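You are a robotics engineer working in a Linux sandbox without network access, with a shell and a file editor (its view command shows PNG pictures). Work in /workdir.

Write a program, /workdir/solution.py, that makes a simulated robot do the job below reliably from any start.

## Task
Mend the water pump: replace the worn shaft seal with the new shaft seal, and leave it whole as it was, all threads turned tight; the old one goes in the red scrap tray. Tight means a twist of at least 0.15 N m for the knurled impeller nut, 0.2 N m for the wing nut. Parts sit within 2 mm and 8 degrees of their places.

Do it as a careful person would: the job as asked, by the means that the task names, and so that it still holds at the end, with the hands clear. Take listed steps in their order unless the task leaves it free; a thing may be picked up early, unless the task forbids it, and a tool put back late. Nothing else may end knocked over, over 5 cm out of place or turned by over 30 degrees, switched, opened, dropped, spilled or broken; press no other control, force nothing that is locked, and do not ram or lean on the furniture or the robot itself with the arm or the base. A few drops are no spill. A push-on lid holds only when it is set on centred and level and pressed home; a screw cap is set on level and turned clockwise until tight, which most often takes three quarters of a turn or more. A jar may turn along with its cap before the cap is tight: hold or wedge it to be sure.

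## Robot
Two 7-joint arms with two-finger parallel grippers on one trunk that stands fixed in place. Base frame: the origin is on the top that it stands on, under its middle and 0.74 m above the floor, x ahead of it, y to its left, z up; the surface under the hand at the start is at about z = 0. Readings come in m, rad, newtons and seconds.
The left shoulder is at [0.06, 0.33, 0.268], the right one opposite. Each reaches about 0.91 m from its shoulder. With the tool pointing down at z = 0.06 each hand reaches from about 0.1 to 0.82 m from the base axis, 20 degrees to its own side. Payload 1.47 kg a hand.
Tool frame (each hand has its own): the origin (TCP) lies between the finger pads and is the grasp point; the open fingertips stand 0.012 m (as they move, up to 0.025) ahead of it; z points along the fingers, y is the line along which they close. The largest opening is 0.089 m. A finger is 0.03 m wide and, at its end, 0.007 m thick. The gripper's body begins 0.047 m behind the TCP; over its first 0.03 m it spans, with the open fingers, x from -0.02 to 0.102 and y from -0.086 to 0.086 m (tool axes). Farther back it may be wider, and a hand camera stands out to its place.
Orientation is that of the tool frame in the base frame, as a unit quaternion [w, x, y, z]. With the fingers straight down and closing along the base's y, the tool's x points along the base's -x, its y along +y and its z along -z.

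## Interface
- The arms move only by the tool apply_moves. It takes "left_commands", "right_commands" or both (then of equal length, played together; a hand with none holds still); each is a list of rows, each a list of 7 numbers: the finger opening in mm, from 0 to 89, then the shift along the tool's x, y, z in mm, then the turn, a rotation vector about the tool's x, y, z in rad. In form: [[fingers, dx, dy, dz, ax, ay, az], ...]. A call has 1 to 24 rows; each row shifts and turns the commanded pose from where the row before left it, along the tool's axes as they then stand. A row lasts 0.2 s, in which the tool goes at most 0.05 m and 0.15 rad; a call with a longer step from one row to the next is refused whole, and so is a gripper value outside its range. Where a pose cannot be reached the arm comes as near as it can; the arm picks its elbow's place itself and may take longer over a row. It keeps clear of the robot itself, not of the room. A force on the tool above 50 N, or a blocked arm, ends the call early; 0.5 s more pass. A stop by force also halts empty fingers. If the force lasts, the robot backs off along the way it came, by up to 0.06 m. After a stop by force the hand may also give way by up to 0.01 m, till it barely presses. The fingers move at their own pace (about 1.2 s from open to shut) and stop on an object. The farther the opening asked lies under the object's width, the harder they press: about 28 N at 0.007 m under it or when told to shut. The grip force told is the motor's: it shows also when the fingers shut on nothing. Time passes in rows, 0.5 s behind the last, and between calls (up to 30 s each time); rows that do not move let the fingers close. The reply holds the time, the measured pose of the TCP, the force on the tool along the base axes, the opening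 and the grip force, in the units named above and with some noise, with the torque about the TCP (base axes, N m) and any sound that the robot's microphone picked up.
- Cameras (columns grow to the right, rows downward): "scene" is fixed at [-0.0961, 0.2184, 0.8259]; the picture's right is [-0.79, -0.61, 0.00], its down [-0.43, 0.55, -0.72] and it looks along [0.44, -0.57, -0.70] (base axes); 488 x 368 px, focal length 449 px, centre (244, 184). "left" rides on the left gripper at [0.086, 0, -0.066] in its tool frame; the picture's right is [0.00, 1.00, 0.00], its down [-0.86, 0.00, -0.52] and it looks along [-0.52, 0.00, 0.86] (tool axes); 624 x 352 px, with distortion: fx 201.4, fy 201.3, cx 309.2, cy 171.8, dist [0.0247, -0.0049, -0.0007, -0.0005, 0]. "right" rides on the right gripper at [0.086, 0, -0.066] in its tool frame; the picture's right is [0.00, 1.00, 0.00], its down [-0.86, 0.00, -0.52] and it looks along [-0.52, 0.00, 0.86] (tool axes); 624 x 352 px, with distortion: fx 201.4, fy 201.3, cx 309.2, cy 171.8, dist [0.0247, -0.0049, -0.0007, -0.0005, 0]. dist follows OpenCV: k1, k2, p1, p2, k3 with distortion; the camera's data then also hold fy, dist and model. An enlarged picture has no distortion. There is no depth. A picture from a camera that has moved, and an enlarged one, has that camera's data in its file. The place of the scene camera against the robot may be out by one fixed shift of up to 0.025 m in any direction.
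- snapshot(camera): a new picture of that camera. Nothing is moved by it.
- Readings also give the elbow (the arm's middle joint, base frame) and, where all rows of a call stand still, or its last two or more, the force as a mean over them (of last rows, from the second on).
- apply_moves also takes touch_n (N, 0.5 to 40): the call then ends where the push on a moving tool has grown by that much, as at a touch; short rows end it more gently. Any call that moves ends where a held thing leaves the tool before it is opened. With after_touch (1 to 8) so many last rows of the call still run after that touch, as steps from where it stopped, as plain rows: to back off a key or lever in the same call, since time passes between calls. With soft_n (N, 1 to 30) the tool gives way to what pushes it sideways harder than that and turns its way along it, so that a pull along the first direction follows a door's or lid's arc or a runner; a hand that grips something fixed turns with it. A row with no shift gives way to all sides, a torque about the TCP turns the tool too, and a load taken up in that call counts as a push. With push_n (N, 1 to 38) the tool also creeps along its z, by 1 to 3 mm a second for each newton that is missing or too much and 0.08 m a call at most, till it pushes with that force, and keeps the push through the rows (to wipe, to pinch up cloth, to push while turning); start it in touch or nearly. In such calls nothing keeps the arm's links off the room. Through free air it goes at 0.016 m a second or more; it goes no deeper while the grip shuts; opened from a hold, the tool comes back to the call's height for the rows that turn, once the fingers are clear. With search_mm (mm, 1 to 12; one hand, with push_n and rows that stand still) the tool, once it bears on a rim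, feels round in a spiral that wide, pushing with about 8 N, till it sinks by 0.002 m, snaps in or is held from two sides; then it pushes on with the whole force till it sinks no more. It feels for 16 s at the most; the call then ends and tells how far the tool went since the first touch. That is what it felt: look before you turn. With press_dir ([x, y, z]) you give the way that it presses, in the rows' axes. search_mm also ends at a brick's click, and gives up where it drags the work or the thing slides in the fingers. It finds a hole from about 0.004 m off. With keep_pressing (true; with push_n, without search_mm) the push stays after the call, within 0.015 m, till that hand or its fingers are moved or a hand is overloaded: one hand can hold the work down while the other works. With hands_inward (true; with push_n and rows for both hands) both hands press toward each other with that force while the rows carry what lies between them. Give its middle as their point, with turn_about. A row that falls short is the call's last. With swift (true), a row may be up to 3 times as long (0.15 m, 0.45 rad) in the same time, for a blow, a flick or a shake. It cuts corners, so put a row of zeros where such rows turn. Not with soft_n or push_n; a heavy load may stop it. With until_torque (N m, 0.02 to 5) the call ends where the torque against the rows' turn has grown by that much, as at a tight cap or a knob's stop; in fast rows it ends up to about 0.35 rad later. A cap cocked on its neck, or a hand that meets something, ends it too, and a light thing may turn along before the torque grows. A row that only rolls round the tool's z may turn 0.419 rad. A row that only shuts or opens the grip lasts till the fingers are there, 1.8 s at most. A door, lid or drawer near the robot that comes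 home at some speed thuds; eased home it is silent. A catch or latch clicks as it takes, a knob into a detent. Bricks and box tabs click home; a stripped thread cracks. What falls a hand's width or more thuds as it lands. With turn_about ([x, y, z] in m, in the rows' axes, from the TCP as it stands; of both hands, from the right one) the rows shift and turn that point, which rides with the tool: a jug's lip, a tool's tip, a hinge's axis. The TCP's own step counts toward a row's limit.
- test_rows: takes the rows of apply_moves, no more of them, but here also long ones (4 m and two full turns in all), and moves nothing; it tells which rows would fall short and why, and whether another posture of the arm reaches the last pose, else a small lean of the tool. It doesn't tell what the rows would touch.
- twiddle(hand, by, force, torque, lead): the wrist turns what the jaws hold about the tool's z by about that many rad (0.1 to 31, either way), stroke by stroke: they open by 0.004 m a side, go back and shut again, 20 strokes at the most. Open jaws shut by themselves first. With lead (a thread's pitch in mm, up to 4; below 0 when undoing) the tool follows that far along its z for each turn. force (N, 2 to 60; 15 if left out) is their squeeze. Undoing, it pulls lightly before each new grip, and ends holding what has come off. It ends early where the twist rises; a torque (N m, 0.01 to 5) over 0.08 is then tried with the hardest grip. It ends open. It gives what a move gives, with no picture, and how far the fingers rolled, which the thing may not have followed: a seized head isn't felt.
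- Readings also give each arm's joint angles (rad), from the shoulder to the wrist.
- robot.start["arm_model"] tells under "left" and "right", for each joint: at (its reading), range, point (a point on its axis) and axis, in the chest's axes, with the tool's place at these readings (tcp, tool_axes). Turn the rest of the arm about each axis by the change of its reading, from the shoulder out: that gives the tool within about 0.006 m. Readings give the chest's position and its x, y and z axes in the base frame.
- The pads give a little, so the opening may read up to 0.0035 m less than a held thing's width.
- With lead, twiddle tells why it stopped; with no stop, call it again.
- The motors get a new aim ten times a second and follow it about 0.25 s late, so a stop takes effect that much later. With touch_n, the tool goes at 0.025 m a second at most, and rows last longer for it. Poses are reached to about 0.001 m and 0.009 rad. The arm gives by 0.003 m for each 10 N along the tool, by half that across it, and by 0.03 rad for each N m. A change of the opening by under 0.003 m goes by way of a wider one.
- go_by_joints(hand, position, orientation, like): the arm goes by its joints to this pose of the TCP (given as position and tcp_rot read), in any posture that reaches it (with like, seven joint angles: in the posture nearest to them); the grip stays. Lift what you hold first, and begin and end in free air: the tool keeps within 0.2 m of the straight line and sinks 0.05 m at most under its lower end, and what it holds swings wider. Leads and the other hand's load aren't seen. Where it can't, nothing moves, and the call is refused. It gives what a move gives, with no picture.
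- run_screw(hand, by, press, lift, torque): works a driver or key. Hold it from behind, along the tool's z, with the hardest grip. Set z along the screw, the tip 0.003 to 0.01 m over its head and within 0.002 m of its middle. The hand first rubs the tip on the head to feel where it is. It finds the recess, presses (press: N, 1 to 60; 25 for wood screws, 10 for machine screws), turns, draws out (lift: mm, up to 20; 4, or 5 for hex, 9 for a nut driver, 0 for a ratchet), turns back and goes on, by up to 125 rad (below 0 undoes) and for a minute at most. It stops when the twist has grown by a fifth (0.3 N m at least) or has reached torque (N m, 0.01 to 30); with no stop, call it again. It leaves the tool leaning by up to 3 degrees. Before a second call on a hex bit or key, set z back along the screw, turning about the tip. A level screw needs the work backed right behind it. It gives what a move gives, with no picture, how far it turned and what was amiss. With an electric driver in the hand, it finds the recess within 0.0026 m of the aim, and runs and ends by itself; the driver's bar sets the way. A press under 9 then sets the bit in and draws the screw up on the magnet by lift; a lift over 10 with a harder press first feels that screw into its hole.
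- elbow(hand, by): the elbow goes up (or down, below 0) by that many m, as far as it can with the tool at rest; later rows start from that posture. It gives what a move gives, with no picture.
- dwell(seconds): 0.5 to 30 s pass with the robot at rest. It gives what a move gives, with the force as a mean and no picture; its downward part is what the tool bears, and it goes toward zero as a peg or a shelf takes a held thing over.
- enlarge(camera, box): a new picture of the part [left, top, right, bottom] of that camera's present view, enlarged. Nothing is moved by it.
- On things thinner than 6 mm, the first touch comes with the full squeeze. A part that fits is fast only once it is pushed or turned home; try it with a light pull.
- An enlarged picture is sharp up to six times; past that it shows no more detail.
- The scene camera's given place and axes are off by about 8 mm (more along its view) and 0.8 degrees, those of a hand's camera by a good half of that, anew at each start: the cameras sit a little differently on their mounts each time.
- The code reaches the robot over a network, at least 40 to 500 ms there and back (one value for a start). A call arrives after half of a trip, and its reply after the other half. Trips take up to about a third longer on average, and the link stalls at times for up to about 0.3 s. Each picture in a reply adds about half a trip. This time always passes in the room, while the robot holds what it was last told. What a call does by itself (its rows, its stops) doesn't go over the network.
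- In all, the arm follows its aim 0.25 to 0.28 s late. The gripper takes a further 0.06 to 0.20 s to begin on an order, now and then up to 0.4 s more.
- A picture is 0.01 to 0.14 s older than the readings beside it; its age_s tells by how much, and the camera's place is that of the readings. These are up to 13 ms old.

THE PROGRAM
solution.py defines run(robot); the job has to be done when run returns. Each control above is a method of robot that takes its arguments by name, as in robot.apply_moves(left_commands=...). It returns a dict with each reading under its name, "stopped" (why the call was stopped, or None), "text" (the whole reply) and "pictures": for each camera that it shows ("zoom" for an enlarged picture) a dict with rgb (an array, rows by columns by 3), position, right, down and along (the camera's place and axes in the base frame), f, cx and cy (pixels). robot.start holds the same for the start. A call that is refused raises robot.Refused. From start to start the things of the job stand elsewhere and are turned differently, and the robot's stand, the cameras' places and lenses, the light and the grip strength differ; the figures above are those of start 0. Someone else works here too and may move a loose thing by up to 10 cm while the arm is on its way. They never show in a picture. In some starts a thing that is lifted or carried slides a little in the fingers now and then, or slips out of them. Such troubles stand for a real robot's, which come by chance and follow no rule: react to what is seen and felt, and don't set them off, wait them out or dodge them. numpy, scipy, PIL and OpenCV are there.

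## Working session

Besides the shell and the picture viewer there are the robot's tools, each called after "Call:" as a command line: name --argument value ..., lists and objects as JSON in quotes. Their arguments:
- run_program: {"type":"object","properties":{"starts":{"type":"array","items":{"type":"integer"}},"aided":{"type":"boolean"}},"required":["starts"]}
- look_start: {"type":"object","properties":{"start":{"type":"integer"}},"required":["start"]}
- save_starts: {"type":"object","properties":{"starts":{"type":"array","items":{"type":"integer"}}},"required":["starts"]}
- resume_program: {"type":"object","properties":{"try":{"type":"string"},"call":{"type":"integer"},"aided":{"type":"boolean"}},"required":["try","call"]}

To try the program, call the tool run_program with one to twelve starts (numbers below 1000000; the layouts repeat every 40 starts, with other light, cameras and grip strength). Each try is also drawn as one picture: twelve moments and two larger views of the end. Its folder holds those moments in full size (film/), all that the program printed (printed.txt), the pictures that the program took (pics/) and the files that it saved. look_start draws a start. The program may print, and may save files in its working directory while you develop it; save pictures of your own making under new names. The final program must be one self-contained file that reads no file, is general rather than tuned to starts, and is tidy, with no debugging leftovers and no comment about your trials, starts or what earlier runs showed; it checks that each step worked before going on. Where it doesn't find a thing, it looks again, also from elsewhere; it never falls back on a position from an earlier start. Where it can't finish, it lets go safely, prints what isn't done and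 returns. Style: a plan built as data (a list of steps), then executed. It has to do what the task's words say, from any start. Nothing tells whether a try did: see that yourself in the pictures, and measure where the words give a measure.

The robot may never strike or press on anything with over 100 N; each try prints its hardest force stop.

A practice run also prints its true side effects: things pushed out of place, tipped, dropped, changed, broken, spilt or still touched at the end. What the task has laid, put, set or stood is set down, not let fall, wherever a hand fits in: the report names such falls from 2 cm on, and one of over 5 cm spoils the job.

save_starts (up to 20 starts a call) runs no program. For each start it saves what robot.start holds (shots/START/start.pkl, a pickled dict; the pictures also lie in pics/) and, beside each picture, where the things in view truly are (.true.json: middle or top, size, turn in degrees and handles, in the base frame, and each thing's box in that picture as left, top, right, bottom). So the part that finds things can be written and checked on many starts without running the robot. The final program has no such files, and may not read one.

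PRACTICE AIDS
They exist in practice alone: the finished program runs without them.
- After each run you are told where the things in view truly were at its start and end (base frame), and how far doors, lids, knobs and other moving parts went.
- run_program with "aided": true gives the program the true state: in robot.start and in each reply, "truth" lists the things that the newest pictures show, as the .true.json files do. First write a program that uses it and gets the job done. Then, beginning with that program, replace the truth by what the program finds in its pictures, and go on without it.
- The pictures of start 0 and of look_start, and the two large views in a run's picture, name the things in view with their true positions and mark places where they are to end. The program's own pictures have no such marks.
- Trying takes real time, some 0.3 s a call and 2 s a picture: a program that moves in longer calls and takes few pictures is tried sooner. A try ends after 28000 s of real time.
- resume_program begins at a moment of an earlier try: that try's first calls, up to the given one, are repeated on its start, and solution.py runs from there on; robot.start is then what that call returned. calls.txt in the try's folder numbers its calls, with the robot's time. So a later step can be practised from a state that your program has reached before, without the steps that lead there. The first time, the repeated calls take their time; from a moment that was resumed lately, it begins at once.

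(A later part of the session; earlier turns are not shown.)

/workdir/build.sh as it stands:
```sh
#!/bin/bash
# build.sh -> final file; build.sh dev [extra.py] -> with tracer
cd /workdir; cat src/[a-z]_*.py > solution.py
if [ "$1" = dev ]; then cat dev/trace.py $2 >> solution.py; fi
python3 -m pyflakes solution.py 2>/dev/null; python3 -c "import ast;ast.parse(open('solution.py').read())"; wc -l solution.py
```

```bash
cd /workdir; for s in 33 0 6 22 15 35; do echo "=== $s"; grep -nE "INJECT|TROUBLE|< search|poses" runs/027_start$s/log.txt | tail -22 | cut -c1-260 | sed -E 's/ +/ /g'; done
```

```text
=== 33
672: 926.2 poses [('0.25', '[221.2, -140.9, 5.7]', 116), ('0.23', '[233.2, -143.5, 11.2]', 117), ('0.22', '[235.8, -140.5, 6.9]', 117)] TRUE [335.0, 140.0, 28.0] foot -42 yaw 139.0 tilt 133 pic 113
691: 963.1 poses [('0.28', '[233.0, -145.1, 13.5]', 112), ('0.27', '[460.6, -314.7, 77.3]', 107), ('0.25', '[432.0, -234.3, 66.9]', 102)] TRUE [335.0, 140.0, 28.0] foot -42 yaw 139.0 tilt 133 pic 116
692: 963.1 < search fallen [232.8, -116.9, 67.0] axis [72.2, -977.6, 197.7] rise 0.000
694: 963.1 !! TROUBLE there is no room to take the cover
721: 998.3 poses [('0.42', '[230.1, -141.4, 8.8]', 76), ('0.25', '[246.5, -28.3, 18.9]', 79), ('0.24', '[184.6, -4.7, 30.0]', 81)] TRUE [335.0, 140.0, 28.0] foot -42 yaw 139.0 tilt 133 pic 122
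744:1040.9 poses [('0.24', '[464.6, 35.3, 70.1]', 88), ('0.23', '[451.8, -217.0, 108.1]', 76), ('0.21', '[452.1, 14.5, 126.0]', 82)] TRUE [335.0, 140.0, 28.0] foot -42 yaw 139.0 tilt 133 pic 125
769:1081.1 poses [('0.31', '[178.1, 5.7, 30.8]', 109), ('0.24', '[215.0, -11.2, 49.6]', 84), ('0.23', '[349.5, 141.3, 22.3]', 136)] TRUE [335.0, 140.0, 28.0] foot -42 yaw 139.0 tilt 133 pic 132
789:1115.6 poses [('0.26', '[157.3, -98.7, 21.4]', 95), ('0.24', '[188.2, -20.8, 34.4]', 66), ('0.20', '[27.3, 26.6, 64.1]', 101)] TRUE [335.0, 140.0, 28.0] foot -42 yaw 139.0 tilt 133 pic 136
811:1151.4 poses [('0.32', '[217.6, -141.7, 33.9]', 80), ('0.27', '[156.2, -45.5, 17.1]', 85), ('0.24', '[157.6, -52.9, 69.5]', 87)] TRUE [335.0, 140.0, 28.0] foot -42 yaw 139.0 tilt 133 pic 142
830:1186.6 poses [('0.27', '[245.2, -142.7, 35.9]', 91), ('0.25', '[221.8, -142.1, 7.0]', 114), ('0.24', '[219.4, -145.1, 16.2]', 87)] TRUE [335.0, 140.0, 28.0] foot -42 yaw 139.0 tilt 133 pic 145
849:1222.0 poses [('0.27', '[234.0, -148.8, 21.1]', 114), ('0.27', '[448.5, -316.6, 67.8]', 106), ('0.25', '[243.8, -165.5, 40.9]', 122)] TRUE [335.0, 140.0, 28.0] foot -42 yaw 139.0 tilt 133 pic 148
850:1222.0 < search fallen [228.5, -122.0, 66.3] axis [76.7, -971.1, 225.9] rise 0.000
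852:1222.0 !! TROUBLE there is no room to take the cover
879:1255.3 poses [('0.41', '[248.0, -142.0, 4.3]', 78), ('0.32', '[190.8, -132.2, 56.4]', 78), ('0.24', '[230.4, -26.3, 40.2]', 79)] TRUE [335.0, 140.0, 28.0] foot -42 yaw 139.0 tilt 133 pic 154
902:1290.5 poses [('0.26', '[449.6, -219.8, 95.1]', 76), ('0.22', '[444.9, 26.3, 78.9]', 86), ('0.22', '[265.9, -109.7, 39.1]', 123)] TRUE [335.0, 140.0, 28.0] foot -42 yaw 139.0 tilt 133 pic 157
927:1326.0 poses [('0.29', '[185.2, -20.9, 29.7]', 101), ('0.22', '[214.7, -2.5, 79.4]', 99), ('0.21', '[252.7, -95.1, 28.2]', 118)] TRUE [335.0, 140.0, 28.0] foot -42 yaw 139.0 tilt 133 pic 164
948:1358.4 poses [('0.25', '[183.3, -25.9, 61.6]', 118), ('0.23', '[158.8, -96.0, 25.4]', 91), ('0.22', '[24.1, 26.8, 59.7]', 99)] TRUE [335.0, 140.0, 28.0] foot -42 yaw 139.0 tilt 133 pic 169
970:1397.7 poses [('0.34', '[217.7, -142.4, 30.0]', 82), ('0.28', '[213.7, -124.3, 84.9]', 77), ('0.27', '[156.6, -49.6, 45.5]', 83)] TRUE [335.0, 140.0, 28.0] foot -42 yaw 139.0 tilt 133 pic 175
989:1434.6 poses [('0.25', '[217.7, -141.9, 7.2]', 115), ('0.23', '[227.1, -142.4, 11.0]', 117), ('0.21', '[217.3, -144.4, 15.2]', 116)] TRUE [335.0, 140.0, 28.0] foot -42 yaw 139.0 tilt 133 pic 178
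1008:1473.3 poses [('0.26', '[432.0, -231.0, 59.6]', 106), ('0.25', '[449.0, -323.8, 66.9]', 106), ('0.25', '[253.9, -163.9, 55.3]', 115)] TRUE [335.0, 140.0, 28.0] foot -42 yaw 139.0 tilt 133 pic 181
1009:1473.3 < search fallen [248.6, -122.4, 66.7] axis [-31.0, -979.9, 196.8] rise 0.000
1011:1473.3 !! TROUBLE there is no room to take the cover
=== 0
630: 835.3 poses [('0.26', '[165.3, 69.6, 21.9]', 119), ('0.12', '[423.7, 102.9, 62.4]', 84)] TRUE [164.0, 70.0, 28.0] foot -39 yaw 89.0 tilt 133 pic 108
652: 857.3 poses [('0.35', '[157.7, 71.6, 34.9]', 151), ('0.16', '[16.5, 40.3, 40.0]', 119), ('0.09', '[74.4, 269.1, 70.9]', 96)] TRUE [164.0, 70.0, 28.0] foot -39 yaw 89.0 tilt 133 pic 114
675: 884.9 poses [('0.26', '[255.9, -44.9, 36.0]', 101), ('0.24', '[208.6, -157.4, 23.0]', 94), ('0.24', '[155.1, 73.0, 34.0]', 91)] TRUE [164.0, 70.0, 28.0] foot -39 yaw 89.0 tilt 133 pic 121
697: 921.6 poses [('0.24', '[207.8, -146.0, 25.6]', 88), ('0.23', '[207.2, -100.8, 15.5]', 87), ('0.21', '[242.3, -170.2, 18.7]', 89)] TRUE [164.0, 70.0, 28.0] foot -39 yaw 89.0 tilt 133 pic 127
719: 960.4 poses [('0.28', '[279.8, -164.7, 16.6]', 77), ('0.25', '[242.1, -179.7, 60.8]', 78), ('0.21', '[297.1, -75.3, 15.3]', 94)] TRUE [164.0, 70.0, 28.0] foot -39 yaw 89.0 tilt 133 pic 133
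720: 960.4 < search fallen [149.9, 77.3, 52.4] axis [392.5, -282.6, -875.3] rise 0.000
722: 960.4 !! TROUBLE there is no room to take the cover
750:1001.3 poses [('0.25', '[273.2, -49.7, 6.5]', 115), ('0.22', '[198.2, -80.1, 34.7]', 102), ('0.22', '[155.5, 70.0, 27.6]', 160)] TRUE [164.0, 70.0, 28.0] foot -39 yaw 89.0 tilt 133 pic 140
769:1039.7 poses [('0.28', '[223.6, -53.5, 5.2]', 118), ('0.18', '[443.4, 94.1, 94.0]', 98), ('0.15', '[169.4, 85.8, 31.0]', 130)] TRUE [164.0, 70.0, 28.0] foot -39 yaw 89.0 tilt 133 pic 143
788:1072.8 poses [('0.21', '[148.0, 80.1, 8.6]', 67), ('0.12', '[353.1, 327.2, 18.9]', 123)] TRUE [164.0, 70.0, 28.0] foot -39 yaw 89.0 tilt 133 pic 146
810:1094.4 poses [('0.30', '[241.5, -38.3, 35.1]', 114), ('0.25', '[156.3, 72.5, 32.7]', 19), ('0.21', '[199.2, -75.3, 32.0]', 109)] TRUE [164.0, 70.0, 28.0] foot -39 yaw 89.0 tilt 133 pic 152
830:1126.2 poses [('0.29', '[206.6, -133.3, 20.9]', 93), ('0.27', '[208.2, -72.8, 15.7]', 100), ('0.20', '[162.9, 79.3, 30.2]', 106)] TRUE [164.0, 70.0, 28.0] foot -39 yaw 89.0 tilt 133 pic 156
852:1163.3 poses [('0.26', '[287.2, -75.7, 30.5]', 94), ('0.24', '[268.2, -72.4, 73.7]', 89), ('0.22', '[241.6, -64.2, 59.7]', 90)] TRUE [164.0, 70.0, 28.0] foot -39 yaw 89.0 tilt 133 pic 162
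853:1163.3 !! TROUBLE the cover is not to be seen
880:1201.3 poses [('0.27', '[274.2, -50.1, 7.3]', 116), ('0.22', '[219.6, -72.9, 18.5]', 114), ('0.22', '[154.3, 67.5, 12.7]', 78)] TRUE [164.0, 70.0, 28.0] foot -39 yaw 89.0 tilt 133 pic 168
899:1238.0 poses [('0.37', '[271.1, -52.0, 6.3]', 120), ('0.27', '[230.3, -51.3, 9.3]', 120), ('0.17', '[444.6, 94.0, 92.6]', 99)] TRUE [164.0, 70.0, 28.0] foot -39 yaw 89.0 tilt 133 pic 171
918:1269.4 poses [('0.19', '[148.4, 80.0, 7.9]', 68), ('0.12', '[353.0, 327.0, 20.2]', 123)] TRUE [164.0, 70.0, 28.0] foot -39 yaw 89.0 tilt 133 pic 174
940:1289.2 poses [('0.28', '[231.3, -40.5, 31.1]', 114), ('0.24', '[157.4, 69.7, 15.8]', 7), ('0.19', '[205.7, -62.5, 24.9]', 120)] TRUE [164.0, 70.0, 28.0] foot -39 yaw 89.0 tilt 133 pic 180
960:1323.9 poses [('0.27', '[206.0, -135.5, 23.8]', 95), ('0.25', '[210.5, -77.7, 17.9]', 85), ('0.20', '[161.1, 79.5, 29.3]', 104)] TRUE [164.0, 70.0, 28.0] foot -39 yaw 89.0 tilt 133 pic 184
982:1357.2 poses [('0.27', '[275.7, -77.1, 16.3]', 91), ('0.26', '[270.7, -72.4, 66.7]', 90), ('0.25', '[272.7, -72.5, 82.1]', 91)] TRUE [164.0, 70.0, 28.0] foot -39 yaw 89.0 tilt 133 pic 190
983:1357.2 < search fallen [271.3, -69.4, 58.7] axis [-10.4, 865.5, -500.9] rise 0.000
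988:1391.9 !! TROUBLE there is no room to take the cover
=== 6
603: 805.6 poses [('0.26', '[391.2, -152.9, 11.2]', 128), ('0.12', '[352.6, 127.5, 11.7]', 114), ('0.11', '[354.3, 127.5, 21.2]', 130)] TRUE [401.0, -170.0, 20.0] foot 0 yaw 16.0 tilt 180 pic 85
622: 829.8 poses [('0.23', '[216.9, -283.5, 54.6]', 82), ('0.19', '[233.0, -299.5, 80.8]', 121), ('0.16', '[86.3, -273.1, 46.8]', 119)] TRUE [401.0, -170.0, 20.0] foot 0 yaw 16.0 tilt 180 pic 88
644: 867.6 poses [('0.29', '[296.1, -282.2, 24.3]', 91), ('0.24', '[444.1, -371.4, 38.5]', 111), ('0.21', '[299.6, -305.7, 71.2]', 92)] TRUE [401.0, -170.0, 20.0] foot 0 yaw 16.0 tilt 180 pic 94
669: 912.5 poses [('0.27', '[402.5, -183.8, 12.0]', 119), ('0.24', '[447.2, -371.7, 65.3]', 83), ('0.23', '[464.7, -367.0, 91.5]', 73)] TRUE [401.0, -170.0, 20.0] foot 0 yaw 16.0 tilt 180 pic 97
670: 912.5 < search fallen [404.8, -157.8, 65.3] axis [168.7, 791.5, -587.5] rise 0.000
672: 912.5 !! TROUBLE there is no room to take the cover
701: 951.9 poses [('0.37', '[399.0, -168.7, 30.2]', 111), ('0.24', '[262.6, -246.3, 13.6]', 115), ('0.19', '[477.7, -248.8, 80.6]', 114)] TRUE [401.0, -170.0, 20.0] foot 0 yaw 16.0 tilt 180 pic 103
720: 989.1 poses [('0.34', '[407.6, -141.9, 19.9]', 127), ('0.17', '[463.7, -138.8, 17.5]', 96), ('0.16', '[531.7, -63.8, 123.4]', 80)] TRUE [401.0, -170.0, 20.0] foot 0 yaw 16.0 tilt 180 pic 106
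739:1014.8 poses [('0.28', '[394.1, -149.1, 9.7]', 126), ('0.12', '[352.5, 128.7, 7.8]', 114), ('0.12', '[353.7, 128.5, 14.4]', 122)] TRUE [401.0, -170.0, 20.0] foot 0 yaw 16.0 tilt 180 pic 109
758:1040.9 poses [('0.21', '[230.4, -303.7, 81.3]', 89), ('0.20', '[219.2, -283.1, 60.7]', 72), ('0.16', '[370.6, -168.8, 18.8]', 124)] TRUE [401.0, -170.0, 20.0] foot 0 yaw 16.0 tilt 180 pic 112
780:1080.4 poses [('0.27', '[296.6, -276.4, 21.1]', 94), ('0.23', '[297.9, -295.6, 67.4]', 91), ('0.21', '[237.2, -251.2, 6.4]', 106)] TRUE [401.0, -170.0, 20.0] foot 0 yaw 16.0 tilt 180 pic 118
805:1121.6 poses [('0.24', '[446.5, -370.5, 58.8]', 82), ('0.24', '[441.5, -363.5, 41.3]', 79), ('0.22', '[452.2, -360.7, 78.5]', 80)] TRUE [401.0, -170.0, 20.0] foot 0 yaw 16.0 tilt 180 pic 121
806:1121.6 < search fallen [402.9, -157.0, 64.6] axis [236.2, 756.0, -610.5] rise 0.000
808:1121.6 !! TROUBLE there is no room to take the cover
837:1160.1 poses [('0.39', '[400.1, -167.9, 33.2]', 139), ('0.26', '[257.1, -246.6, 13.9]', 114), ('0.24', '[260.1, -247.0, 13.0]', 116)] TRUE [401.0, -170.0, 20.0] foot 0 yaw 16.0 tilt 180 pic 127
856:1195.6 poses [('0.33', '[409.5, -143.2, 21.1]', 127), ('0.17', '[472.7, -134.1, 27.2]', 72), ('0.14', '[499.8, -132.8, 72.5]', 109)] TRUE [401.0, -170.0, 20.0] foot 0 yaw 16.0 tilt 180 pic 130
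875:1222.1 poses [('0.25', '[394.7, -146.5, 15.2]', 127), ('0.12', '[353.1, 127.6, 10.0]', 116), ('0.12', '[353.9, 129.3, 8.5]', 121)] TRUE [401.0, -170.0, 20.0] foot 0 yaw 16.0 tilt 180 pic 133
894:1246.9 poses [('0.22', '[218.1, -284.0, 57.6]', 77), ('0.18', '[223.6, -279.5, 92.8]', 77), ('0.16', '[365.1, -163.7, 26.9]', 125)] TRUE [401.0, -170.0, 20.0] foot 0 yaw 16.0 tilt 180 pic 136
916:1282.8 poses [('0.26', '[297.1, -274.4, 15.6]', 95), ('0.23', '[441.0, -377.2, 41.9]', 111), ('0.22', '[238.4, -252.7, 8.7]', 106)] TRUE [401.0, -170.0, 20.0] foot 0 yaw 16.0 tilt 180 pic 142
941:1319.9 poses [('0.29', '[406.4, -181.4, 15.3]', 128), ('0.23', '[469.1, -365.2, 105.6]', 71), ('0.23', '[439.0, -371.3, 39.0]', 78)] TRUE [401.0, -170.0, 20.0] foot 0 yaw 16.0 tilt 180 pic 145
942:1319.9 < search fallen [402.8, -180.6, 48.4] axis [-138.9, 637.9, -757.5] rise 0.000
944:1319.9 !! TROUBLE there is no room to take the cover
=== 22
744:1067.3 !! TROUBLE the fingers did not get the cover
773:1085.9 poses [('0.36', '[240.4, 36.9, 29.6]', 13), ('0.27', '[246.1, -67.4, 18.2]', 89), ('0.26', '[171.6, -70.5, 29.4]', 109)] TRUE [251.0, 35.0, 20.0] foot 0 yaw 86.0 tilt 180 pic 146
798:1132.0 poses [('0.35', '[280.1, 34.8, 24.9]', 123), ('0.27', '[266.7, -76.4, 38.0]', 126), ('0.18', '[457.4, -5.4, 166.1]', 91)] TRUE [251.0, 35.0, 20.0] foot 0 yaw 86.0 tilt 180 pic 149
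817:1170.0 poses [('0.47', '[248.5, 35.9, 28.4]', 152), ('0.35', '[256.3, 37.4, 36.6]', 136), ('0.12', '[304.5, 327.0, 8.6]', 113)] TRUE [251.0, 35.0, 20.0] foot 0 yaw 86.0 tilt 180 pic 152
818:1170.0 < search fallen [257.9, 35.0, 44.7] axis [-465.6, 47.4, -883.7] rise 0.000
820:1170.0 !! TROUBLE there is no room to take the cover
846:1198.8 poses [('0.38', '[257.5, 30.5, 26.6]', 116), ('0.23', '[161.4, -74.1, 22.1]', 108), ('0.23', '[251.3, -67.0, 21.5]', 93)] TRUE [251.0, 35.0, 20.0] foot 0 yaw 86.0 tilt 180 pic 157
871:1242.5 poses [('0.35', '[282.2, 43.2, 27.4]', 126), ('0.18', '[462.9, -4.6, 153.0]', 74)] TRUE [251.0, 35.0, 20.0] foot 0 yaw 86.0 tilt 180 pic 160
892:1265.7 poses [('0.32', '[268.8, 58.2, 23.7]', 123), ('0.13', '[315.9, 332.1, 9.7]', 111)] TRUE [251.0, 35.0, 20.0] foot 0 yaw 86.0 tilt 180 pic 163
913:1289.1 poses [('0.33', '[243.0, 36.7, 31.5]', 29), ('0.33', '[246.5, 35.1, 29.6]', 10), ('0.29', '[207.2, -47.6, 11.9]', 108)] TRUE [251.0, 35.0, 20.0] foot 0 yaw 86.0 tilt 180 pic 168
935:1326.5 poses [('0.26', '[163.0, -78.3, 25.2]', 84), ('0.25', '[161.9, -155.1, 34.7]', 79), ('0.22', '[220.5, -173.5, 25.8]', 102)] TRUE [251.0, 35.0, 20.0] foot 0 yaw 86.0 tilt 180 pic 174
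954:1361.6 poses [('0.30', '[264.2, -68.7, 39.2]', 117), ('0.27', '[230.4, -161.6, 18.0]', 73), ('0.23', '[406.4, -213.7, 126.7]', 85)] TRUE [251.0, 35.0, 20.0] foot 0 yaw 86.0 tilt 180 pic 177
955:1361.6 < search fallen [243.3, 41.5, 69.9] axis [707.9, -547.8, -445.9] rise 0.000
957:1361.6 !! TROUBLE there is no room to take the cover
983:1396.2 poses [('0.37', '[258.1, 30.6, 27.8]', 112), ('0.29', '[226.2, -71.7, 41.8]', 63), ('0.22', '[216.7, -97.2, 80.2]', 120)] TRUE [251.0, 35.0, 20.0] foot 0 yaw 86.0 tilt 180 pic 182
1008:1438.3 poses [('0.37', '[281.2, 37.7, 24.7]', 123), ('0.18', '[463.0, -5.3, 167.0]', 81)] TRUE [251.0, 35.0, 20.0] foot 0 yaw 86.0 tilt 180 pic 185
1027:1458.5 poses [('0.39', '[252.5, 37.6, 30.5]', 166), ('0.13', '[305.5, 348.3, 8.4]', 165)] TRUE [251.0, 35.0, 20.0] foot 0 yaw 86.0 tilt 180 pic 188
1048:1479.3 poses [('0.34', '[216.3, -52.0, 4.2]', 109), ('0.31', '[245.0, 35.1, 23.9]', 28), ('0.30', '[242.3, 37.8, 33.6]', 30)] TRUE [251.0, 35.0, 20.0] foot 0 yaw 86.0 tilt 180 pic 193
1070:1519.2 poses [('0.27', '[168.0, -78.7, 25.0]', 86), ('0.26', '[190.1, -185.2, 33.3]', 75), ('0.24', '[158.4, -154.6, 15.9]', 81)] TRUE [251.0, 35.0, 20.0] foot 0 yaw 86.0 tilt 180 pic 199
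1091:1560.9 poses [('0.33', '[265.4, 13.2, 5.3]', 117), ('0.30', '[250.8, -83.4, 16.5]', 109), ('0.27', '[219.1, -186.0, 25.7]', 74)] TRUE [251.0, 35.0, 20.0] foot 0 yaw 86.0 tilt 180 pic 204
1092:1560.9 < search fallen [264.8, 35.3, 66.9] axis [821.4, 116.5, -558.3] rise 0.000
1094:1560.9 !! TROUBLE there is no room to take the cover
=== 15
1191:1683.7 poses [('0.20', '[84.0, -173.9, 25.9]', 135), ('0.19', '[250.5, -209.3, 28.1]', 125), ('0.18', '[237.0, -200.9, 15.7]', 125)] TRUE [68.0, -142.0, 20.0] foot 0 yaw -68.0 tilt 180 pic 167
1210:1724.2 poses [('0.21', '[82.3, -172.9, 22.9]', 133), ('0.20', '[244.3, -209.0, 27.3]', 125), ('0.19', '[279.3, -209.4, 29.4]', 125)] TRUE [68.0, -142.0, 20.0] foot 0 yaw -68.0 tilt 180 pic 170
1211:1724.2 < search fallen [218.2, -100.9, 70.8] axis [-914.8, 64.4, -398.8] rise 0.000
1213:1724.2 !! TROUBLE there is no room to take the cover
1241:1766.9 poses [('0.39', '[67.1, -145.0, 20.2]', 17), ('0.28', '[225.7, -76.5, 29.6]', 93), ('0.25', '[288.0, -76.8, 15.9]', 91)] TRUE [68.0, -142.0, 20.0] foot 0 yaw -68.0 tilt 180 pic 177
1260:1807.9 poses [('0.27', '[463.5, -53.8, 96.2]', 86), ('0.27', '[271.5, -170.9, 25.7]', 109), ('0.27', '[304.9, -75.2, 24.7]', 115)] TRUE [68.0, -142.0, 20.0] foot 0 yaw -68.0 tilt 180 pic 180
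1279:1847.9 poses [('0.22', '[211.1, -76.2, 16.1]', 117), ('0.21', '[222.7, -73.9, 19.1]', 118), ('0.18', '[295.7, -72.5, 17.8]', 116)] TRUE [68.0, -142.0, 20.0] foot 0 yaw -68.0 tilt 180 pic 183
1298:1882.2 poses [('0.21', '[216.4, -67.0, 27.0]', 126), ('0.20', '[240.9, -46.7, 8.9]', 119), ('0.20', '[41.6, -86.0, 33.9]', 119)] TRUE [68.0, -142.0, 20.0] foot 0 yaw -68.0 tilt 180 pic 186
1321:1915.8 poses [('0.43', '[65.3, -143.8, 25.7]', 132), ('0.31', '[206.6, -133.2, 24.9]', 94), ('0.29', '[208.9, -72.7, 14.7]', 101)] TRUE [68.0, -142.0, 20.0] foot 0 yaw -68.0 tilt 180 pic 193
1346:1956.7 poses [('0.33', '[61.6, -145.1, 29.0]', 125), ('0.28', '[72.9, -146.4, 36.2]', 141), ('0.23', '[235.8, -170.3, 18.8]', 91)] TRUE [68.0, -142.0, 20.0] foot 0 yaw -68.0 tilt 180 pic 202
1365:1998.8 poses [('0.25', '[283.5, -166.3, 21.8]', 92), ('0.24', '[264.8, -191.1, 46.5]', 93), ('0.21', '[238.0, -168.0, 22.1]', 104)] TRUE [68.0, -142.0, 20.0] foot 0 yaw -68.0 tilt 180 pic 205
1366:1998.8 < search fallen [79.5, -139.2, 41.5] axis [-705.7, -227.6, -670.9] rise 0.000
1368:1998.8 !! TROUBLE there is no room to take the cover
1395:2044.0 poses [('0.44', '[66.1, -145.7, 17.6]', 14), ('0.35', '[206.1, -90.3, 16.2]', 119), ('0.31', '[203.7, -88.3, 18.5]', 118)] TRUE [68.0, -142.0, 20.0] foot 0 yaw -68.0 tilt 180 pic 211
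1417:2087.7 poses [('0.29', '[280.2, -77.8, 26.2]', 84), ('0.26', '[232.3, -65.1, 15.7]', 92), ('0.24', '[235.4, -170.6, 29.9]', 108)] TRUE [68.0, -142.0, 20.0] foot 0 yaw -68.0 tilt 180 pic 217
1436:2122.2 poses [('0.29', '[64.0, -142.6, 24.2]', 156), ('0.26', '[208.4, -88.4, 45.1]', 64), ('0.26', '[252.9, -44.6, 18.4]', 109)] TRUE [68.0, -142.0, 20.0] foot 0 yaw -68.0 tilt 180 pic 220
1455:2158.6 poses [('0.29', '[67.6, -118.0, 14.4]', 119), ('0.24', '[200.7, -111.6, 42.7]', 63), ('0.22', '[264.0, -48.3, 6.0]', 115)] TRUE [68.0, -142.0, 20.0] foot 0 yaw -68.0 tilt 180 pic 223
1479:2199.9 poses [('0.39', '[73.2, -144.7, 11.5]', 24), ('0.35', '[206.2, -90.4, 16.0]', 109), ('0.31', '[204.0, -132.7, 21.2]', 105)] TRUE [68.0, -142.0, 20.0] foot 0 yaw -68.0 tilt 180 pic 231
1498:2242.6 poses [('0.24', '[87.5, -165.9, 16.3]', 133), ('0.22', '[240.4, -189.5, 75.3]', 87), ('0.21', '[240.7, -190.0, 34.8]', 89)] TRUE [68.0, -142.0, 20.0] foot 0 yaw -68.0 tilt 180 pic 234
1517:2281.5 poses [('0.25', '[84.3, -163.2, 15.8]', 133), ('0.19', '[247.2, -210.2, 32.6]', 120), ('0.16', '[226.2, -167.5, 16.8]', 104)] TRUE [68.0, -142.0, 20.0] foot 0 yaw -68.0 tilt 180 pic 237
1518:2281.5 < search fallen [224.7, -93.5, 71.8] axis [-927.9, 155.3, -338.9] rise 0.000
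1520:2281.5 !! TROUBLE there is no room to take the cover
=== 35
602: 907.9 poses [] TRUE [255.0, -58.0, 101.0] foot 26 yaw -105.0 tilt 54 pic 88
621: 924.0 poses [('0.16', '[12.4, 21.7, 57.5]', 116), ('0.16', '[12.1, 15.0, 54.3]', 116), ('0.09', '[72.8, 258.9, 19.7]', 106)] TRUE [255.0, -58.0, 101.0] foot 26 yaw -105.0 tilt 54 pic 91
640: 952.2 poses [('0.27', '[209.1, -143.7, 18.1]', 94), ('0.21', '[204.8, -118.5, 62.9]', 77), ('0.17', '[261.3, -44.4, 26.4]', 102)] TRUE [255.0, -58.0, 101.0] foot 26 yaw -105.0 tilt 54 pic 94
662: 994.0 poses [('0.28', '[209.3, -150.1, 14.9]', 82), ('0.25', '[235.1, -165.9, 25.3]', 92), ('0.25', '[264.6, -191.7, 15.5]', 73)] TRUE [255.0, -58.0, 101.0] foot 26 yaw -105.0 tilt 54 pic 100
683:1035.2 poses [('0.29', '[276.8, -164.5, 28.1]', 85), ('0.25', '[234.7, -165.8, 17.6]', 94), ('0.22', '[279.9, -131.3, 85.9]', 63)] TRUE [255.0, -58.0, 101.0] foot 26 yaw -105.0 tilt 54 pic 105
684:1035.2 !! TROUBLE the cover is not to be seen
711:1078.1 poses [('0.23', '[278.2, -165.4, 42.7]', 55), ('0.21', '[243.7, -124.6, 93.7]', 107), ('0.21', '[281.6, -120.6, 118.3]', 128)] TRUE [255.0, -58.0, 101.0] foot 26 yaw -105.0 tilt 54 pic 111
732:1123.4 poses [('0.31', '[298.0, -84.6, 14.9]', 120), ('0.22', '[303.8, -150.9, 19.4]', 113), ('0.21', '[307.5, -150.3, 21.0]', 116)] TRUE [255.0, -58.0, 101.0] foot 26 yaw -105.0 tilt 54 pic 114
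753:1165.3 poses [] TRUE [255.0, -58.0, 101.0] foot 26 yaw -105.0 tilt 54 pic 117
772:1181.6 poses [('0.17', '[16.8, 18.9, 60.8]', 117), ('0.08', '[79.3, 250.1, 32.6]', 108)] TRUE [255.0, -58.0, 101.0] foot 26 yaw -105.0 tilt 54 pic 120
791:1205.4 poses [('0.29', '[210.0, -148.0, 17.9]', 96), ('0.19', '[203.2, -116.6, 66.8]', 76), ('0.17', '[264.4, -45.1, 22.2]', 100)] TRUE [255.0, -58.0, 101.0] foot 26 yaw -105.0 tilt 54 pic 123
813:1245.1 poses [('0.27', '[210.5, -153.3, 14.4]', 81), ('0.24', '[271.9, -191.6, 16.0]', 74), ('0.24', '[274.5, -186.8, 28.3]', 69)] TRUE [255.0, -58.0, 101.0] foot 26 yaw -105.0 tilt 54 pic 129
834:1286.8 poses [('0.32', '[270.0, -165.4, 21.8]', 88), ('0.24', '[238.5, -166.3, 14.1]', 87), ('0.23', '[269.1, -135.5, 90.0]', 67)] TRUE [255.0, -58.0, 101.0] foot 26 yaw -105.0 tilt 54 pic 134
835:1286.8 !! TROUBLE the cover is not to be seen
865:1335.4 poses [('0.25', '[240.5, -130.6, 86.9]', 94), ('0.24', '[278.6, -165.2, 42.8]', 62), ('0.24', '[253.0, -105.7, 125.3]', 60)] TRUE [255.0, -58.0, 101.0] foot 26 yaw -105.0 tilt 54 pic 140
890:1378.4 poses [('0.29', '[308.6, -81.1, 28.2]', 119), ('0.21', '[305.1, -165.2, 14.5]', 117), ('0.20', '[501.5, 1.5, 138.3]', 91)] TRUE [255.0, -58.0, 101.0] foot 26 yaw -105.0 tilt 54 pic 143
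911:1416.7 poses [] TRUE [255.0, -58.0, 101.0] foot 26 yaw -105.0 tilt 54 pic 146
930:1432.4 poses [('0.17', '[14.8, 22.4, 60.4]', 120), ('0.09', '[79.3, 254.9, 40.4]', 106)] TRUE [255.0, -58.0, 101.0] foot 26 yaw -105.0 tilt 54 pic 149
949:1455.2 poses [('0.31', '[209.4, -145.2, 16.4]', 93), ('0.20', '[204.2, -122.4, 64.2]', 76), ('0.18', '[239.6, -137.1, 90.2]', 56)] TRUE [255.0, -58.0, 101.0] foot 26 yaw -105.0 tilt 54 pic 152
971:1493.8 poses [('0.29', '[211.3, -149.6, 20.8]', 84), ('0.25', '[265.3, -193.6, 12.0]', 73), ('0.25', '[270.7, -181.9, 34.6]', 71)] TRUE [255.0, -58.0, 101.0] foot 26 yaw -105.0 tilt 54 pic 158
992:1536.8 poses [('0.27', '[276.9, -164.9, 28.4]', 86), ('0.26', '[235.5, -165.6, 14.2]', 92), ('0.22', '[270.8, -136.9, 94.0]', 67)] TRUE [255.0, -58.0, 101.0] foot 26 yaw -105.0 tilt 54 pic 163
993:1536.8 !! TROUBLE the cover is not to be seen
```

```bash
cd /workdir
for s in 17 30 4 27 39 13; do echo "=== $s"; awk '/INJECT/{buf=""} {if ($0 ~ /INJECT|TROUBLE|< search|poses|< hold/) buf=buf NR":"$0"\n"} END{printf "%s", buf}' runs/027_start$s/log.txt | sed -E "s/ +/ /g; s/\(('[0-9.]+'), '(\[[^]]*\])', ([0-9]+)\), .*\)\] TRUE/\1 \2 \3 TRUE/" | cut -c1-150 | head -14; done
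```

```text
=== 17
652: 835.4 INJECT worn seal off [10.1, -20.4, 157.5]
656: 839.6 !! TROUBLE the worn seal has left the fingers
684: 854.2 poses ['0.58' [264.0, -191.0, 89.6] 87 TRUE [264.0, -191.0, 89.0] foot 72 yaw -156.0 tilt 90 pic 86
685: 854.2 < search fallen [266.5, -196.5, 89.4] axis [-404.1, 914.0, 36.4] rise 0.000
687: 854.2 !! TROUBLE there is no room to take the worn seal
714: 886.0 poses ['0.68' [263.6, -190.9, 89.0] 89 TRUE [264.0, -191.0, 89.0] foot 72 yaw -156.0 tilt 90 pic 92
715: 886.0 < search fallen [266.1, -196.4, 88.9] axis [-410.2, 911.8, 16.9] rise 0.000
717: 886.0 !! TROUBLE there is no room to take the worn seal
744: 919.5 poses ['0.67' [263.7, -191.0, 89.3] 91 TRUE [264.0, -191.0, 89.0] foot 72 yaw -156.0 tilt 90 pic 98
767: 952.1 poses ['0.39' [340.5, -331.1, 15.8] 66 TRUE [264.0, -191.0, 89.0] foot 72 yaw -156.0 tilt 90 pic 101
788: 984.0 poses ['0.20' [469.2, -42.5, 29.6] 77 TRUE [264.0, -191.0, 89.0] foot 72 yaw -156.0 tilt 90 pic 104
807:1014.8 poses [('0.24', '[112.1, -103.3, 16.1]', 16), ('0.16', '[233.1, -154.9, 97.7]', 123), ('0.10', '[259.4, -160.1, 112.7]', 93)] pic 107
829:1036.8 poses ['0.37' [262.9, -190.6, 91.3] 93 TRUE [264.0, -191.0, 89.0] foot 72 yaw -156.0 tilt 90 pic 113
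848:1068.7 poses [('0.24', '[240.6, -329.2, 17.2]', 98), ('0.22', '[306.7, -420.7, 6.8]', 99), ('0.22', '[310.3, -509.2, 102.5]', 53)] pic 116
=== 30
399: 450.5 INJECT worn seal off [25.8, -38.3, 160.9]
403: 454.7 !! TROUBLE the worn seal has left the fingers
431: 469.1 poses [('0.85', '[237.3, -129.0, 16.4]', 9), ('0.25', '[153.7, -63.5, 59.0]', 116), ('0.21', '[227.3, -75.0, 90.3]', 74)] pic 32
432: 469.1 < search fallen [237.3, -129.0, 10.4] axis [0.0, 0.0, 1000.0] rise 0.000
434: 469.1 !! TROUBLE there is no room to take the worn seal
461: 502.7 poses [('0.78', '[237.7, -129.1, 16.9]', 171), ('0.24', '[153.2, -68.8, 55.3]', 65), ('0.22', '[211.3, -42.8, 91.9]', 80)] pic 38
462: 502.7 < search fallen [237.7, -129.1, 10.9] axis [0.0, 0.0, 1000.0] rise 0.000
464: 502.7 !! TROUBLE there is no room to take the worn seal
491: 537.0 poses [('0.78', '[237.5, -129.0, 16.4]', 173), ('0.23', '[153.8, -72.2, 56.4]', 66), ('0.22', '[208.6, -41.1, 88.7]', 97)] pic 44
492: 537.0 < search fallen [237.5, -129.0, 10.4] axis [0.0, 0.0, 1000.0] rise 0.000
494: 537.0 !! TROUBLE there is no room to take the worn seal
521: 571.7 poses [('0.78', '[237.7, -128.8, 16.4]', 171), ('0.24', '[152.9, -68.3, 54.6]', 65), ('0.23', '[206.8, -39.8, 87.7]', 97)] pic 50
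540: 601.4 poses ['0.17' [208.2, -52.9, 85.6] 57 TRUE [238.0, -129.0, 18.0] foot 12 yaw -86.0 tilt 0 pic 53
561: 628.2 poses [('0.22', '[193.3, -100.4, 91.5]', 119), ('0.22', '[219.8, -77.0, 87.0]', 49), ('0.20', '[211.9, -39.4, 111.3]', 71)] pic 58
=== 4
464: 560.5 INJECT worn seal off [32.7, -59.0, 165.2]
468: 565.7 !! TROUBLE the worn seal has left the fingers
483: 571.8 < search table [222.8, -165.6, 0.0] axis [0.0, 0.0, 1000.0] rise 0.000
485: 571.8 !! TROUBLE there is no room to take the worn seal
507: 585.8 < search table [222.5, -164.7, 0.0] axis [0.0, 0.0, 1000.0] rise 0.000
509: 585.8 !! TROUBLE there is no room to take the worn seal
539: 608.8 poses ['0.74' [221.4, -165.2, 13.2] 58 TRUE [221.0, -165.0, 14.0] foot -2 yaw -80.0 tilt 124 pic 63
540: 608.8 < search fallen [216.3, -165.4, 10.7] axis [854.0, 34.9, 519.1] rise 0.000
542: 608.8 !! TROUBLE there is no room to take the worn seal
564: 638.6 < search table [222.2, -164.2, 0.0] axis [854.0, 34.9, 519.1] rise 0.000
566: 638.6 !! TROUBLE there is no room to take the worn seal
588: 653.9 < search table [222.0, -164.4, 0.0] axis [854.0, 34.9, 519.1] rise 0.000
590: 653.9 !! TROUBLE there is no room to take the worn seal
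=== 27
1610:1727.1 INJECT worn seal off [12.3, -19.8, 157.5]
1614:1731.3 !! TROUBLE the worn seal has left the fingers
1629:1736.9 < search table [233.8, -163.6, 0.0] axis [0.0, 0.0, 1000.0] rise 0.000
1646:1753.2 < search table [233.7, -163.5, 0.0] axis [0.0, 0.0, 1000.0] rise 0.000
1663:1769.8 < search table [233.8, -163.5, 0.0] axis [0.0, 0.0, 1000.0] rise 0.000
1680:1786.2 < search table [233.5, -163.5, 0.0] axis [0.0, 0.0, 1000.0] rise 0.000
1697:1802.5 < search table [233.7, -163.5, 0.0] axis [0.0, 0.0, 1000.0] rise 0.000
1714:1818.7 < search table [233.8, -163.8, 0.0] axis [0.0, 0.0, 1000.0] rise 0.000
1721:1829.4 !! TROUBLE the worn seal does not get to its place
1737:1838.3 < search table [233.6, -163.5, 0.0] axis [0.0, 0.0, 1000.0] rise 0.000
1754:1855.3 < search table [233.7, -163.5, 0.0] axis [0.0, 0.0, 1000.0] rise 0.000
1771:1872.4 < search table [233.8, -163.5, 0.0] axis [0.0, 0.0, 1000.0] rise 0.000
1788:1889.4 < search table [233.5, -163.6, 0.0] axis [0.0, 0.0, 1000.0] rise 0.000
1805:1906.6 < search table [233.6, -163.4, 0.0] axis [0.0, 0.0, 1000.0] rise 0.000
=== 39
187: 283.9 INJECT second wing nut off [10.4, -42.8, 181.5]
191: 289.0 !! TROUBLE the second wing nut has left the fingers
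222: 308.6 poses ['0.49' [265.0, -206.3, 12.7] 111 TRUE [251.0, 57.0, 10.0] foot 0 yaw -171.0 tilt 0 pic 24
223: 308.6 < search fallen [258.5, -212.9, 16.3] axis [650.3, 667.8, -362.2] rise 0.000
232: 342.6 !! TROUBLE a pose is out of reach
269: 362.7 poses ['0.53' [264.1, -209.0, 7.9] 113 TRUE [264.0, -209.0, 6.0] foot -15 yaw 153.0 tilt 115 pic 39
290: 403.4 poses ['0.35' [381.0, 54.8, 8.5] 95 TRUE [264.0, -209.0, 6.0] foot -15 yaw 153.0 tilt 115 pic 42
317: 444.6 poses ['0.30' [199.1, -64.5, 143.5] 68 TRUE [264.0, -209.0, 6.0] foot -15 yaw 153.0 tilt 115 pic 51
342: 485.5 poses ['0.35' [79.5, -266.8, 16.2] 45 TRUE [264.0, -209.0, 6.0] foot -15 yaw 153.0 tilt 115 pic 60
367: 534.1 poses ['0.33' [120.1, -365.5, 22.8] 153 TRUE [264.0, -209.0, 6.0] foot -15 yaw 153.0 tilt 115 pic 63
388: 574.2 poses ['0.28' [354.0, -296.1, 38.6] 155 TRUE [264.0, -209.0, 6.0] foot -15 yaw 153.0 tilt 115 pic 66
389: 574.2 < search fallen [257.8, -215.6, 11.1] axis [634.4, 662.6, -398.0] rise 0.000
391: 574.2 !! TROUBLE there is no room to take the second wing nut
426: 616.8 poses ['0.52' [263.8, -209.1, 5.2] 113 TRUE [264.0, -209.0, 6.0] foot -15 yaw 153.0 tilt 115 pic 80
=== 13
195: 307.4 INJECT second wing nut off [18.6, -26.3, 181.0]
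199: 313.0 !! TROUBLE the second wing nut has left the fingers
220: 325.5 < search loose [254.1, -181.9, 110.0] axis [0.0, 0.0, 1000.0] rise 0.000
247: 350.1 < search loose [253.5, -182.0, 110.0] axis [0.0, 0.0, 1000.0] rise 0.000
274: 376.3 < search loose [253.5, -182.1, 110.0] axis [0.0, 0.0, 1000.0] rise 0.000
301: 402.6 < search loose [253.3, -182.1, 110.0] axis [0.0, 0.0, 1000.0] rise 0.000
328: 428.8 < search loose [253.5, -181.9, 110.0] axis [0.0, 0.0, 1000.0] rise 0.000
355: 455.4 < search loose [253.4, -181.9, 110.0] axis [0.0, 0.0, 1000.0] rise 0.000
375: 478.5 !! TROUBLE the second wing nut does not get to its place
388: 486.2 < search loose [253.4, -181.9, 110.0] axis [0.0, 0.0, 1000.0] rise 0.000
415: 512.7 < search loose [253.4, -182.0, 110.0] axis [0.0, 0.0, 1000.0] rise 0.000
442: 539.0 < search loose [253.5, -182.1, 110.0] axis [0.0, 0.0, 1000.0] rise 0.000
469: 565.3 < search loose [253.4, -182.0, 110.0] axis [0.0, 0.0, 1000.0] rise 0.000
496: 591.7 < search loose [252.9, -181.9, 110.0] axis [0.0, 0.0, 1000.0] rise 0.000
```

```bash
cd /workdir; cat dev/slips.py; python3 dev/slips.py 026 | cut -c1-170 | head -30; python3 dev/slips.py 024 | cut -c1-170| head -20
```

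```text
import re,glob,sys
for f in sorted(glob.glob('runs/%s_start*/log.txt'%sys.argv[1])):
    L=open(f).read().split('\n'); last=0
    for i,l in enumerate(L):
        m=re.search(r'> close_on (.*) S',l)
        if m: name=m[1]; t0=float(l.split()[0])
        if '> lift ' in l: tl=float(l.split()[0])
        if 'TROUBLE' in l and ('left the' in l):
            p=[x for x in L[i-4:i] if ' p [' in x][-1]; p=re.search(r' p (\[.*?\])',p)[1]
            nxt=[x for x in L[i:i+200] if '< search' in x]; 
            j=L.index(nxt[0]) if nxt else i
            tr=[re.search(r'TRUE (\[.*?\]) foot \S+ yaw \S+ tilt (\S+)',x) for x in L[i:j+1]]; tr=[t for t in tr if t]
            print(f[5:-8],name,'t %.0f after lift %.0f'%(float(l.split()[0]),float(l.split()[0])-tl),'at',p,'->',(tr[-1][1],tr[-1][2]) if tr else None,nxt[0].split()[3] if nxt else '')
026_start1 first wing nut t 783 after lift 3 at [246.3, 58.5, 75.3] -> ('[247.0, 57.0, 10.0]', '0') table
026_start18 second wing nut t 262 after lift 6 at [198.2, 0.5, 129.2] -> ('[281.0, 25.0, 10.0]', '0') fallen
026_start18 second wing nut t 322 after lift 5 at [125.1, 2.0, 65.3] -> ('[103.0, -54.0, 6.0]', '115') fallen
026_start18 second wing nut t 649 after lift 5 at [163.3, -24.2, 120.9] -> ('[180.0, -21.0, 10.0]', '0') table
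026_start20 knurled nut t 413 after lift 4 at [296.3, -177.3, 164.0] -> ('[303.0, -232.0, 11.0]', '90') fallen
026_start7 cover t 870 after lift 3 at [196.1, 163.1, 81.4] -> ('[196.0, 163.0, 20.0]', '0') table
024_start11 impeller t 479 after lift 5 at [287.2, 184.9, 202.1] -> ('[318.0, 232.0, 8.0]', '0') table
024_start12 cover t 795 after lift 70 at [171.9, 90.5, 64.7] -> ('[175.0, 91.0, 20.0]', '0') table
024_start32 first wing nut t 162 after lift -854 at [252.1, -108.0, 160.3] -> None 
024_start32 first wing nut t 196 after lift -820 at [245.1, -103.1, 160.4] -> None 
024_start32 first wing nut t 230 after lift -785 at [235.5, -104.8, 161.1] -> None 
024_start32 first wing nut t 265 after lift -750 at [228.0, -101.2, 160.6] -> None 
024_start32 first wing nut t 299 after lift -716 at [220.6, -103.2, 160.4] -> None 
024_start32 first wing nut t 333 after lift -683 at [211.0, -105.2, 160.4] -> None 
024_start37 first wing nut t 151 after lift -864 at [203.0, -7.0, 160.3] -> None 
024_start37 first wing nut t 182 after lift -833 at [195.1, -7.5, 160.3] -> None 
024_start37 first wing nut t 212 after lift -803 at [186.2, -7.1, 159.8] -> None 
024_start61 first wing nut t 148 after lift 5 at [318.4, 16.4, 166.1] -> ('[291.0, -12.0, 10.0]', '0') table
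024_start61 knurled nut t 640 after lift 6 at [239.6, -38.5, 200.4] -> ('[225.0, -31.0, 6.0]', '0') table
```

```bash
cd /workdir; cp -r src src_027; ./build.sh; cat dev/fake.py dev/off.py
```

```text
1691 solution.py
import pickle,glob,sys,time,json
for f in sorted(glob.glob('/workdir/src/[a-g]_*.py')): exec(compile(open(f).read(),f,'exec'))
np.set_printoptions(precision=2,suppress=True,linewidth=170)
class R:
    Refused=KeyError
    def __init__(s,n): s.start=pickle.load(open(f'/workdir/shots/{n}/start.pkl','rb'))
    def test_rows(s,**k): return {'text':''}
def layout(n):
    T={}
    for f in glob.glob(f'/workdir/shots/{n}/pics/*.true.json'):
        d=json.load(open(f))
        for t in (d if isinstance(d,list) else d.get('things',d)):
            if 'centre' in t: T[t['name']]=t
    j=Job(R(n)); b=j.bench
    b.pump=at(T['pump cover']['centre'],0.); b.pump_yaw=0.
    if 'scrap tray' in T: b.tray=at(T['scrap tray']['centre'],0.); b.tray_yaw=np.radians(T['scrap tray']['yaw'])
    if 'leaflet' in T:
        L=T['leaflet']; q=placed(b.grid.points()-at(L['centre'],0.),0.,-np.radians(L['yaw']))
        ins=np.minimum(L['size'][0]/2-abs(q[...,0]),L['size'][1]/2-abs(q[...,1])); b.others=np.clip(3*ins,0,.29)
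    return j,T
import pickle,glob,sys,time
sys.path.insert(0,'/workdir')
for f in sorted(glob.glob('/workdir/src/[a-e]_*.py')): exec(compile(open(f).read(),f,'exec'))
np.set_printoptions(precision=2,suppress=True,linewidth=170)
def quat(q): return Rotation.from_quat([*q[1:],q[0]])
def load(run,n):
    st=pickle.load(open(f'/workdir/shots/{n}/start.pkl','rb'))
    M=Mount(st['pictures']['right'],np.array(st['right_position']),quat(st['right_tcp_rot']))
    S=pickle.load(open(f'/workdir/runs/{run}/right_shots.pkl','rb'))
    V=[]
    for s in S:
        v=View(s['pic'],np.array(s['pose'][0]),M); v.tag=s['tag']; v.truth=s['truth']; V.append(v)
    return M,V
def true(v,name): return [t for t in v.truth if t['name']==name]
def draw(v,outline,scale=1,col=(0,0,255)):
    im=cv2.resize(v.rgb[...,::-1].astype(np.uint8),None,fx=scale,fy=scale,interpolation=cv2.INTER_CUBIC)
    for u in v.project(outline[:,0]):
        if abs(u).max()<5000: cv2.circle(im,tuple(np.round(((u+.5)*scale-.5)*8).astype(int)),5,col,-1,cv2.LINE_AA,3)
    return im
def sheet(ims,cols,name='/tmp/m.png',scale=1):
    h=max(i.shape[0] for i in ims);w=max(i.shape[1] for i in ims);rows=-(-len(ims)//cols)
    o=np.zeros((rows*h,cols*w,3),np.uint8)
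    for k,i in enumerate(ims):
        i=np.clip(i,0,255).astype(np.uint8)
        o[k//cols*h:k//cols*h+i.shape[0],k%cols*w:k%cols*w+i.shape[1]]=i if i.ndim==3 else i[...,None]
    cv2.imwrite(name,cv2.resize(o,None,fx=scale,fy=scale,interpolation=cv2.INTER_AREA))
SET=[0,4,6,13,15,17,22,27,31,34,36,38]
def views(run,error=None):
    V=[];M=None
    for f in sorted(glob.glob(f'/workdir/runs/{run}/v[0-9]*.pkl')):
        d=pickle.load(open(f,'rb'))
        if M is None:
            M=Mount.__new__(Mount); M.place=d['place']; M.axes=Rotation.from_quat(d['axes'])
        M.error=d['error']; v=View(d['pic'],d['tcp'],M); v.truth=d['truth'] or []; v.pic=d['pic']; v.t=d['t']; V.append(v)
    return M,V
```

Call:
run_program --starts '[141,158]'

```text
start 141: the program ran to its end; ended at 1012 s after 524 calls; force stops 0; side effects: none; picture: runs/028_start141/film.png
truly, at the start (base frame, m): new shaft seal middle [0.288, -0.2, 0.006], turned -22.0 degrees; brass impeller middle [0.253, -0.12, 0.096], turned -90.0 degrees; pump cover middle [0.253, -0.12, 0.116], turned -90.0 degrees; knurled impeller nut middle [0.253, -0.12, 0.11], turned -90.0 degrees; wing nut middle [0.253, -0.058, 0.12], turned -90.0 degrees; wing nut middle [0.253, -0.182, 0.12], turned -90.0 degrees; red scrap tray top [0.308, -0.285, 0.004], turned 13.0 degrees; creased slot liner middle [0.337, -0.542, 0.039], turned -90.0 degrees; creased slot liner middle [0.291, -0.542, 0.039], turned -90.0 degrees; creased slot liner middle [0.337, -0.598, 0.039], turned -90.0 degrees; creased slot liner middle [0.291, -0.598, 0.039], turned -90.0 degrees; creased slot liner middle [0.245, -0.542, 0.039], turned -90.0 degrees; creased slot liner middle [0.245, -0.598, 0.039],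 turned -90.0 degrees; creased slot liner middle [0.199, -0.542, 0.039], turned -90.0 degrees; liner rack middle [0.268, -0.57, 0.015], turned -90.0 degrees; water pump body middle [0.258, -0.12, 0.06], turned -90.0 degrees
truly, at the end (base frame, m): new shaft seal middle [0.253, -0.12, 0.082], turned -22.0 degrees; brass impeller middle [0.253, -0.12, 0.096], turned -90.0 degrees; pump cover middle [0.253, -0.12, 0.116], turned -90.0 degrees; knurled impeller nut middle [0.253, -0.12, 0.11], turned 104.0 degrees; wing nut middle [0.253, -0.058, 0.12], turned -98.0 degrees; wing nut middle [0.253, -0.182, 0.12], turned 67.0 degrees; worn shaft seal middle [0.309, -0.286, 0.01], turned -167.0 degrees; red scrap tray top [0.308, -0.285, 0.004], turned 13.0 degrees; water pump body middle [0.258, -0.12, 0.06], turned -90.0 degrees; scrap tray middle [0.308, -0.285, 0.016], turned 13.0 degrees; seal card middle [0.213, -0.29, 0.002], turned -90.0 degrees; ventilator frame middle [0.293, 0.52, 0.033], turned -90.0 degrees; small wound stator middle [0.233, 0.365, 0.019], turned -90.0 degrees; three-eared end shield middle [0.347, 0.335, 0.014], turned -90.0 degrees; creased slot liner middle [0.245, -0.542, 0.039], turned -90.0 degrees; creased slot liner middle [0.291, -0.542, 0.039], turned -90.0 degrees
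The new seal is in, the pump is closed and tight, and the worn seal lies in the red tray.

start 158: the program ran to its end; ended at 1205 s after 556 calls; force stops 0; side effects: none; picture: runs/028_start158/film.png
truly, at the start (base frame, m): new shaft seal middle [0.115, -0.081, 0.006], turned -62.0 degrees; pump cover middle [0.203, -0.12, 0.116], turned -90.0 degrees; knurled impeller nut middle [0.203, -0.12, 0.11], turned -90.0 degrees; wing nut middle [0.203, -0.058, 0.12], turned -90.0 degrees; wing nut middle [0.203, -0.182, 0.12], turned -90.0 degrees; red scrap tray top [0.278, -0.32, 0.004], turned -90.0 degrees; leaflet middle [0.484, -0.128, 0.133], turned -97.0 degrees; water pump body middle [0.208, -0.12, 0.06], turned -90.0 degrees; creased slot liner middle [0.287, -0.542, 0.039], turned -90.0 degrees; creased slot liner middle [0.287, -0.598, 0.039], turned -90.0 degrees; creased slot liner middle [0.241, -0.542, 0.039], turned -90.0 degrees; creased slot liner middle [0.241, -0.598, 0.039], turned -90.0 degrees; scrap tray middle [0.278, -0.32, 0.016], turned -90.0 degrees; creased slot liner middle [0.195, -0.598, 0.039], turned -90.0 degrees; leaflet middle [0.562, -0.755, 0.133], turned -90.0 degrees; liner rack middle [0.218, -0.57, 0.015], turned -90.0 degrees
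truly, at the end (base frame, m): brass impeller middle [0.203, -0.12, 0.096], turned -90.0 degrees; pump cover middle [0.203, -0.12, 0.116], turned -90.0 degrees; knurled impeller nut middle [0.203, -0.12, 0.11], turned -80.0 degrees; wing nut middle [0.203, -0.058, 0.12], turned -106.0 degrees; wing nut middle [0.203, -0.182, 0.12], turned 77.0 degrees; worn shaft seal middle [0.279, -0.317, 0.01], turned -89.0 degrees; red scrap tray top [0.278, -0.32, 0.004], turned -90.0 degrees; water pump body middle [0.208, -0.12, 0.06], turned -90.0 degrees; scrap tray middle [0.278, -0.32, 0.016], turned -90.0 degrees; seal card middle [0.163, -0.29, 0.002], turned -90.0 degrees; leaflet middle [0.484, -0.128, 0.133], turned -97.0 degrees; ventilator frame middle [0.243, 0.52, 0.033], turned -90.0 degrees; leaflet middle [0.576, 0.52, 0.133], turned -90.0 degrees; three-eared end shield middle [0.297, 0.335, 0.014], turned -90.0 degrees; small wound stator middle [0.183, 0.365, 0.019], turned -90.0 degrees
Trouble: the fingers did not get the new seal.
The new seal is in, the pump is closed and tight, and the worn seal lies in the red tray.
```

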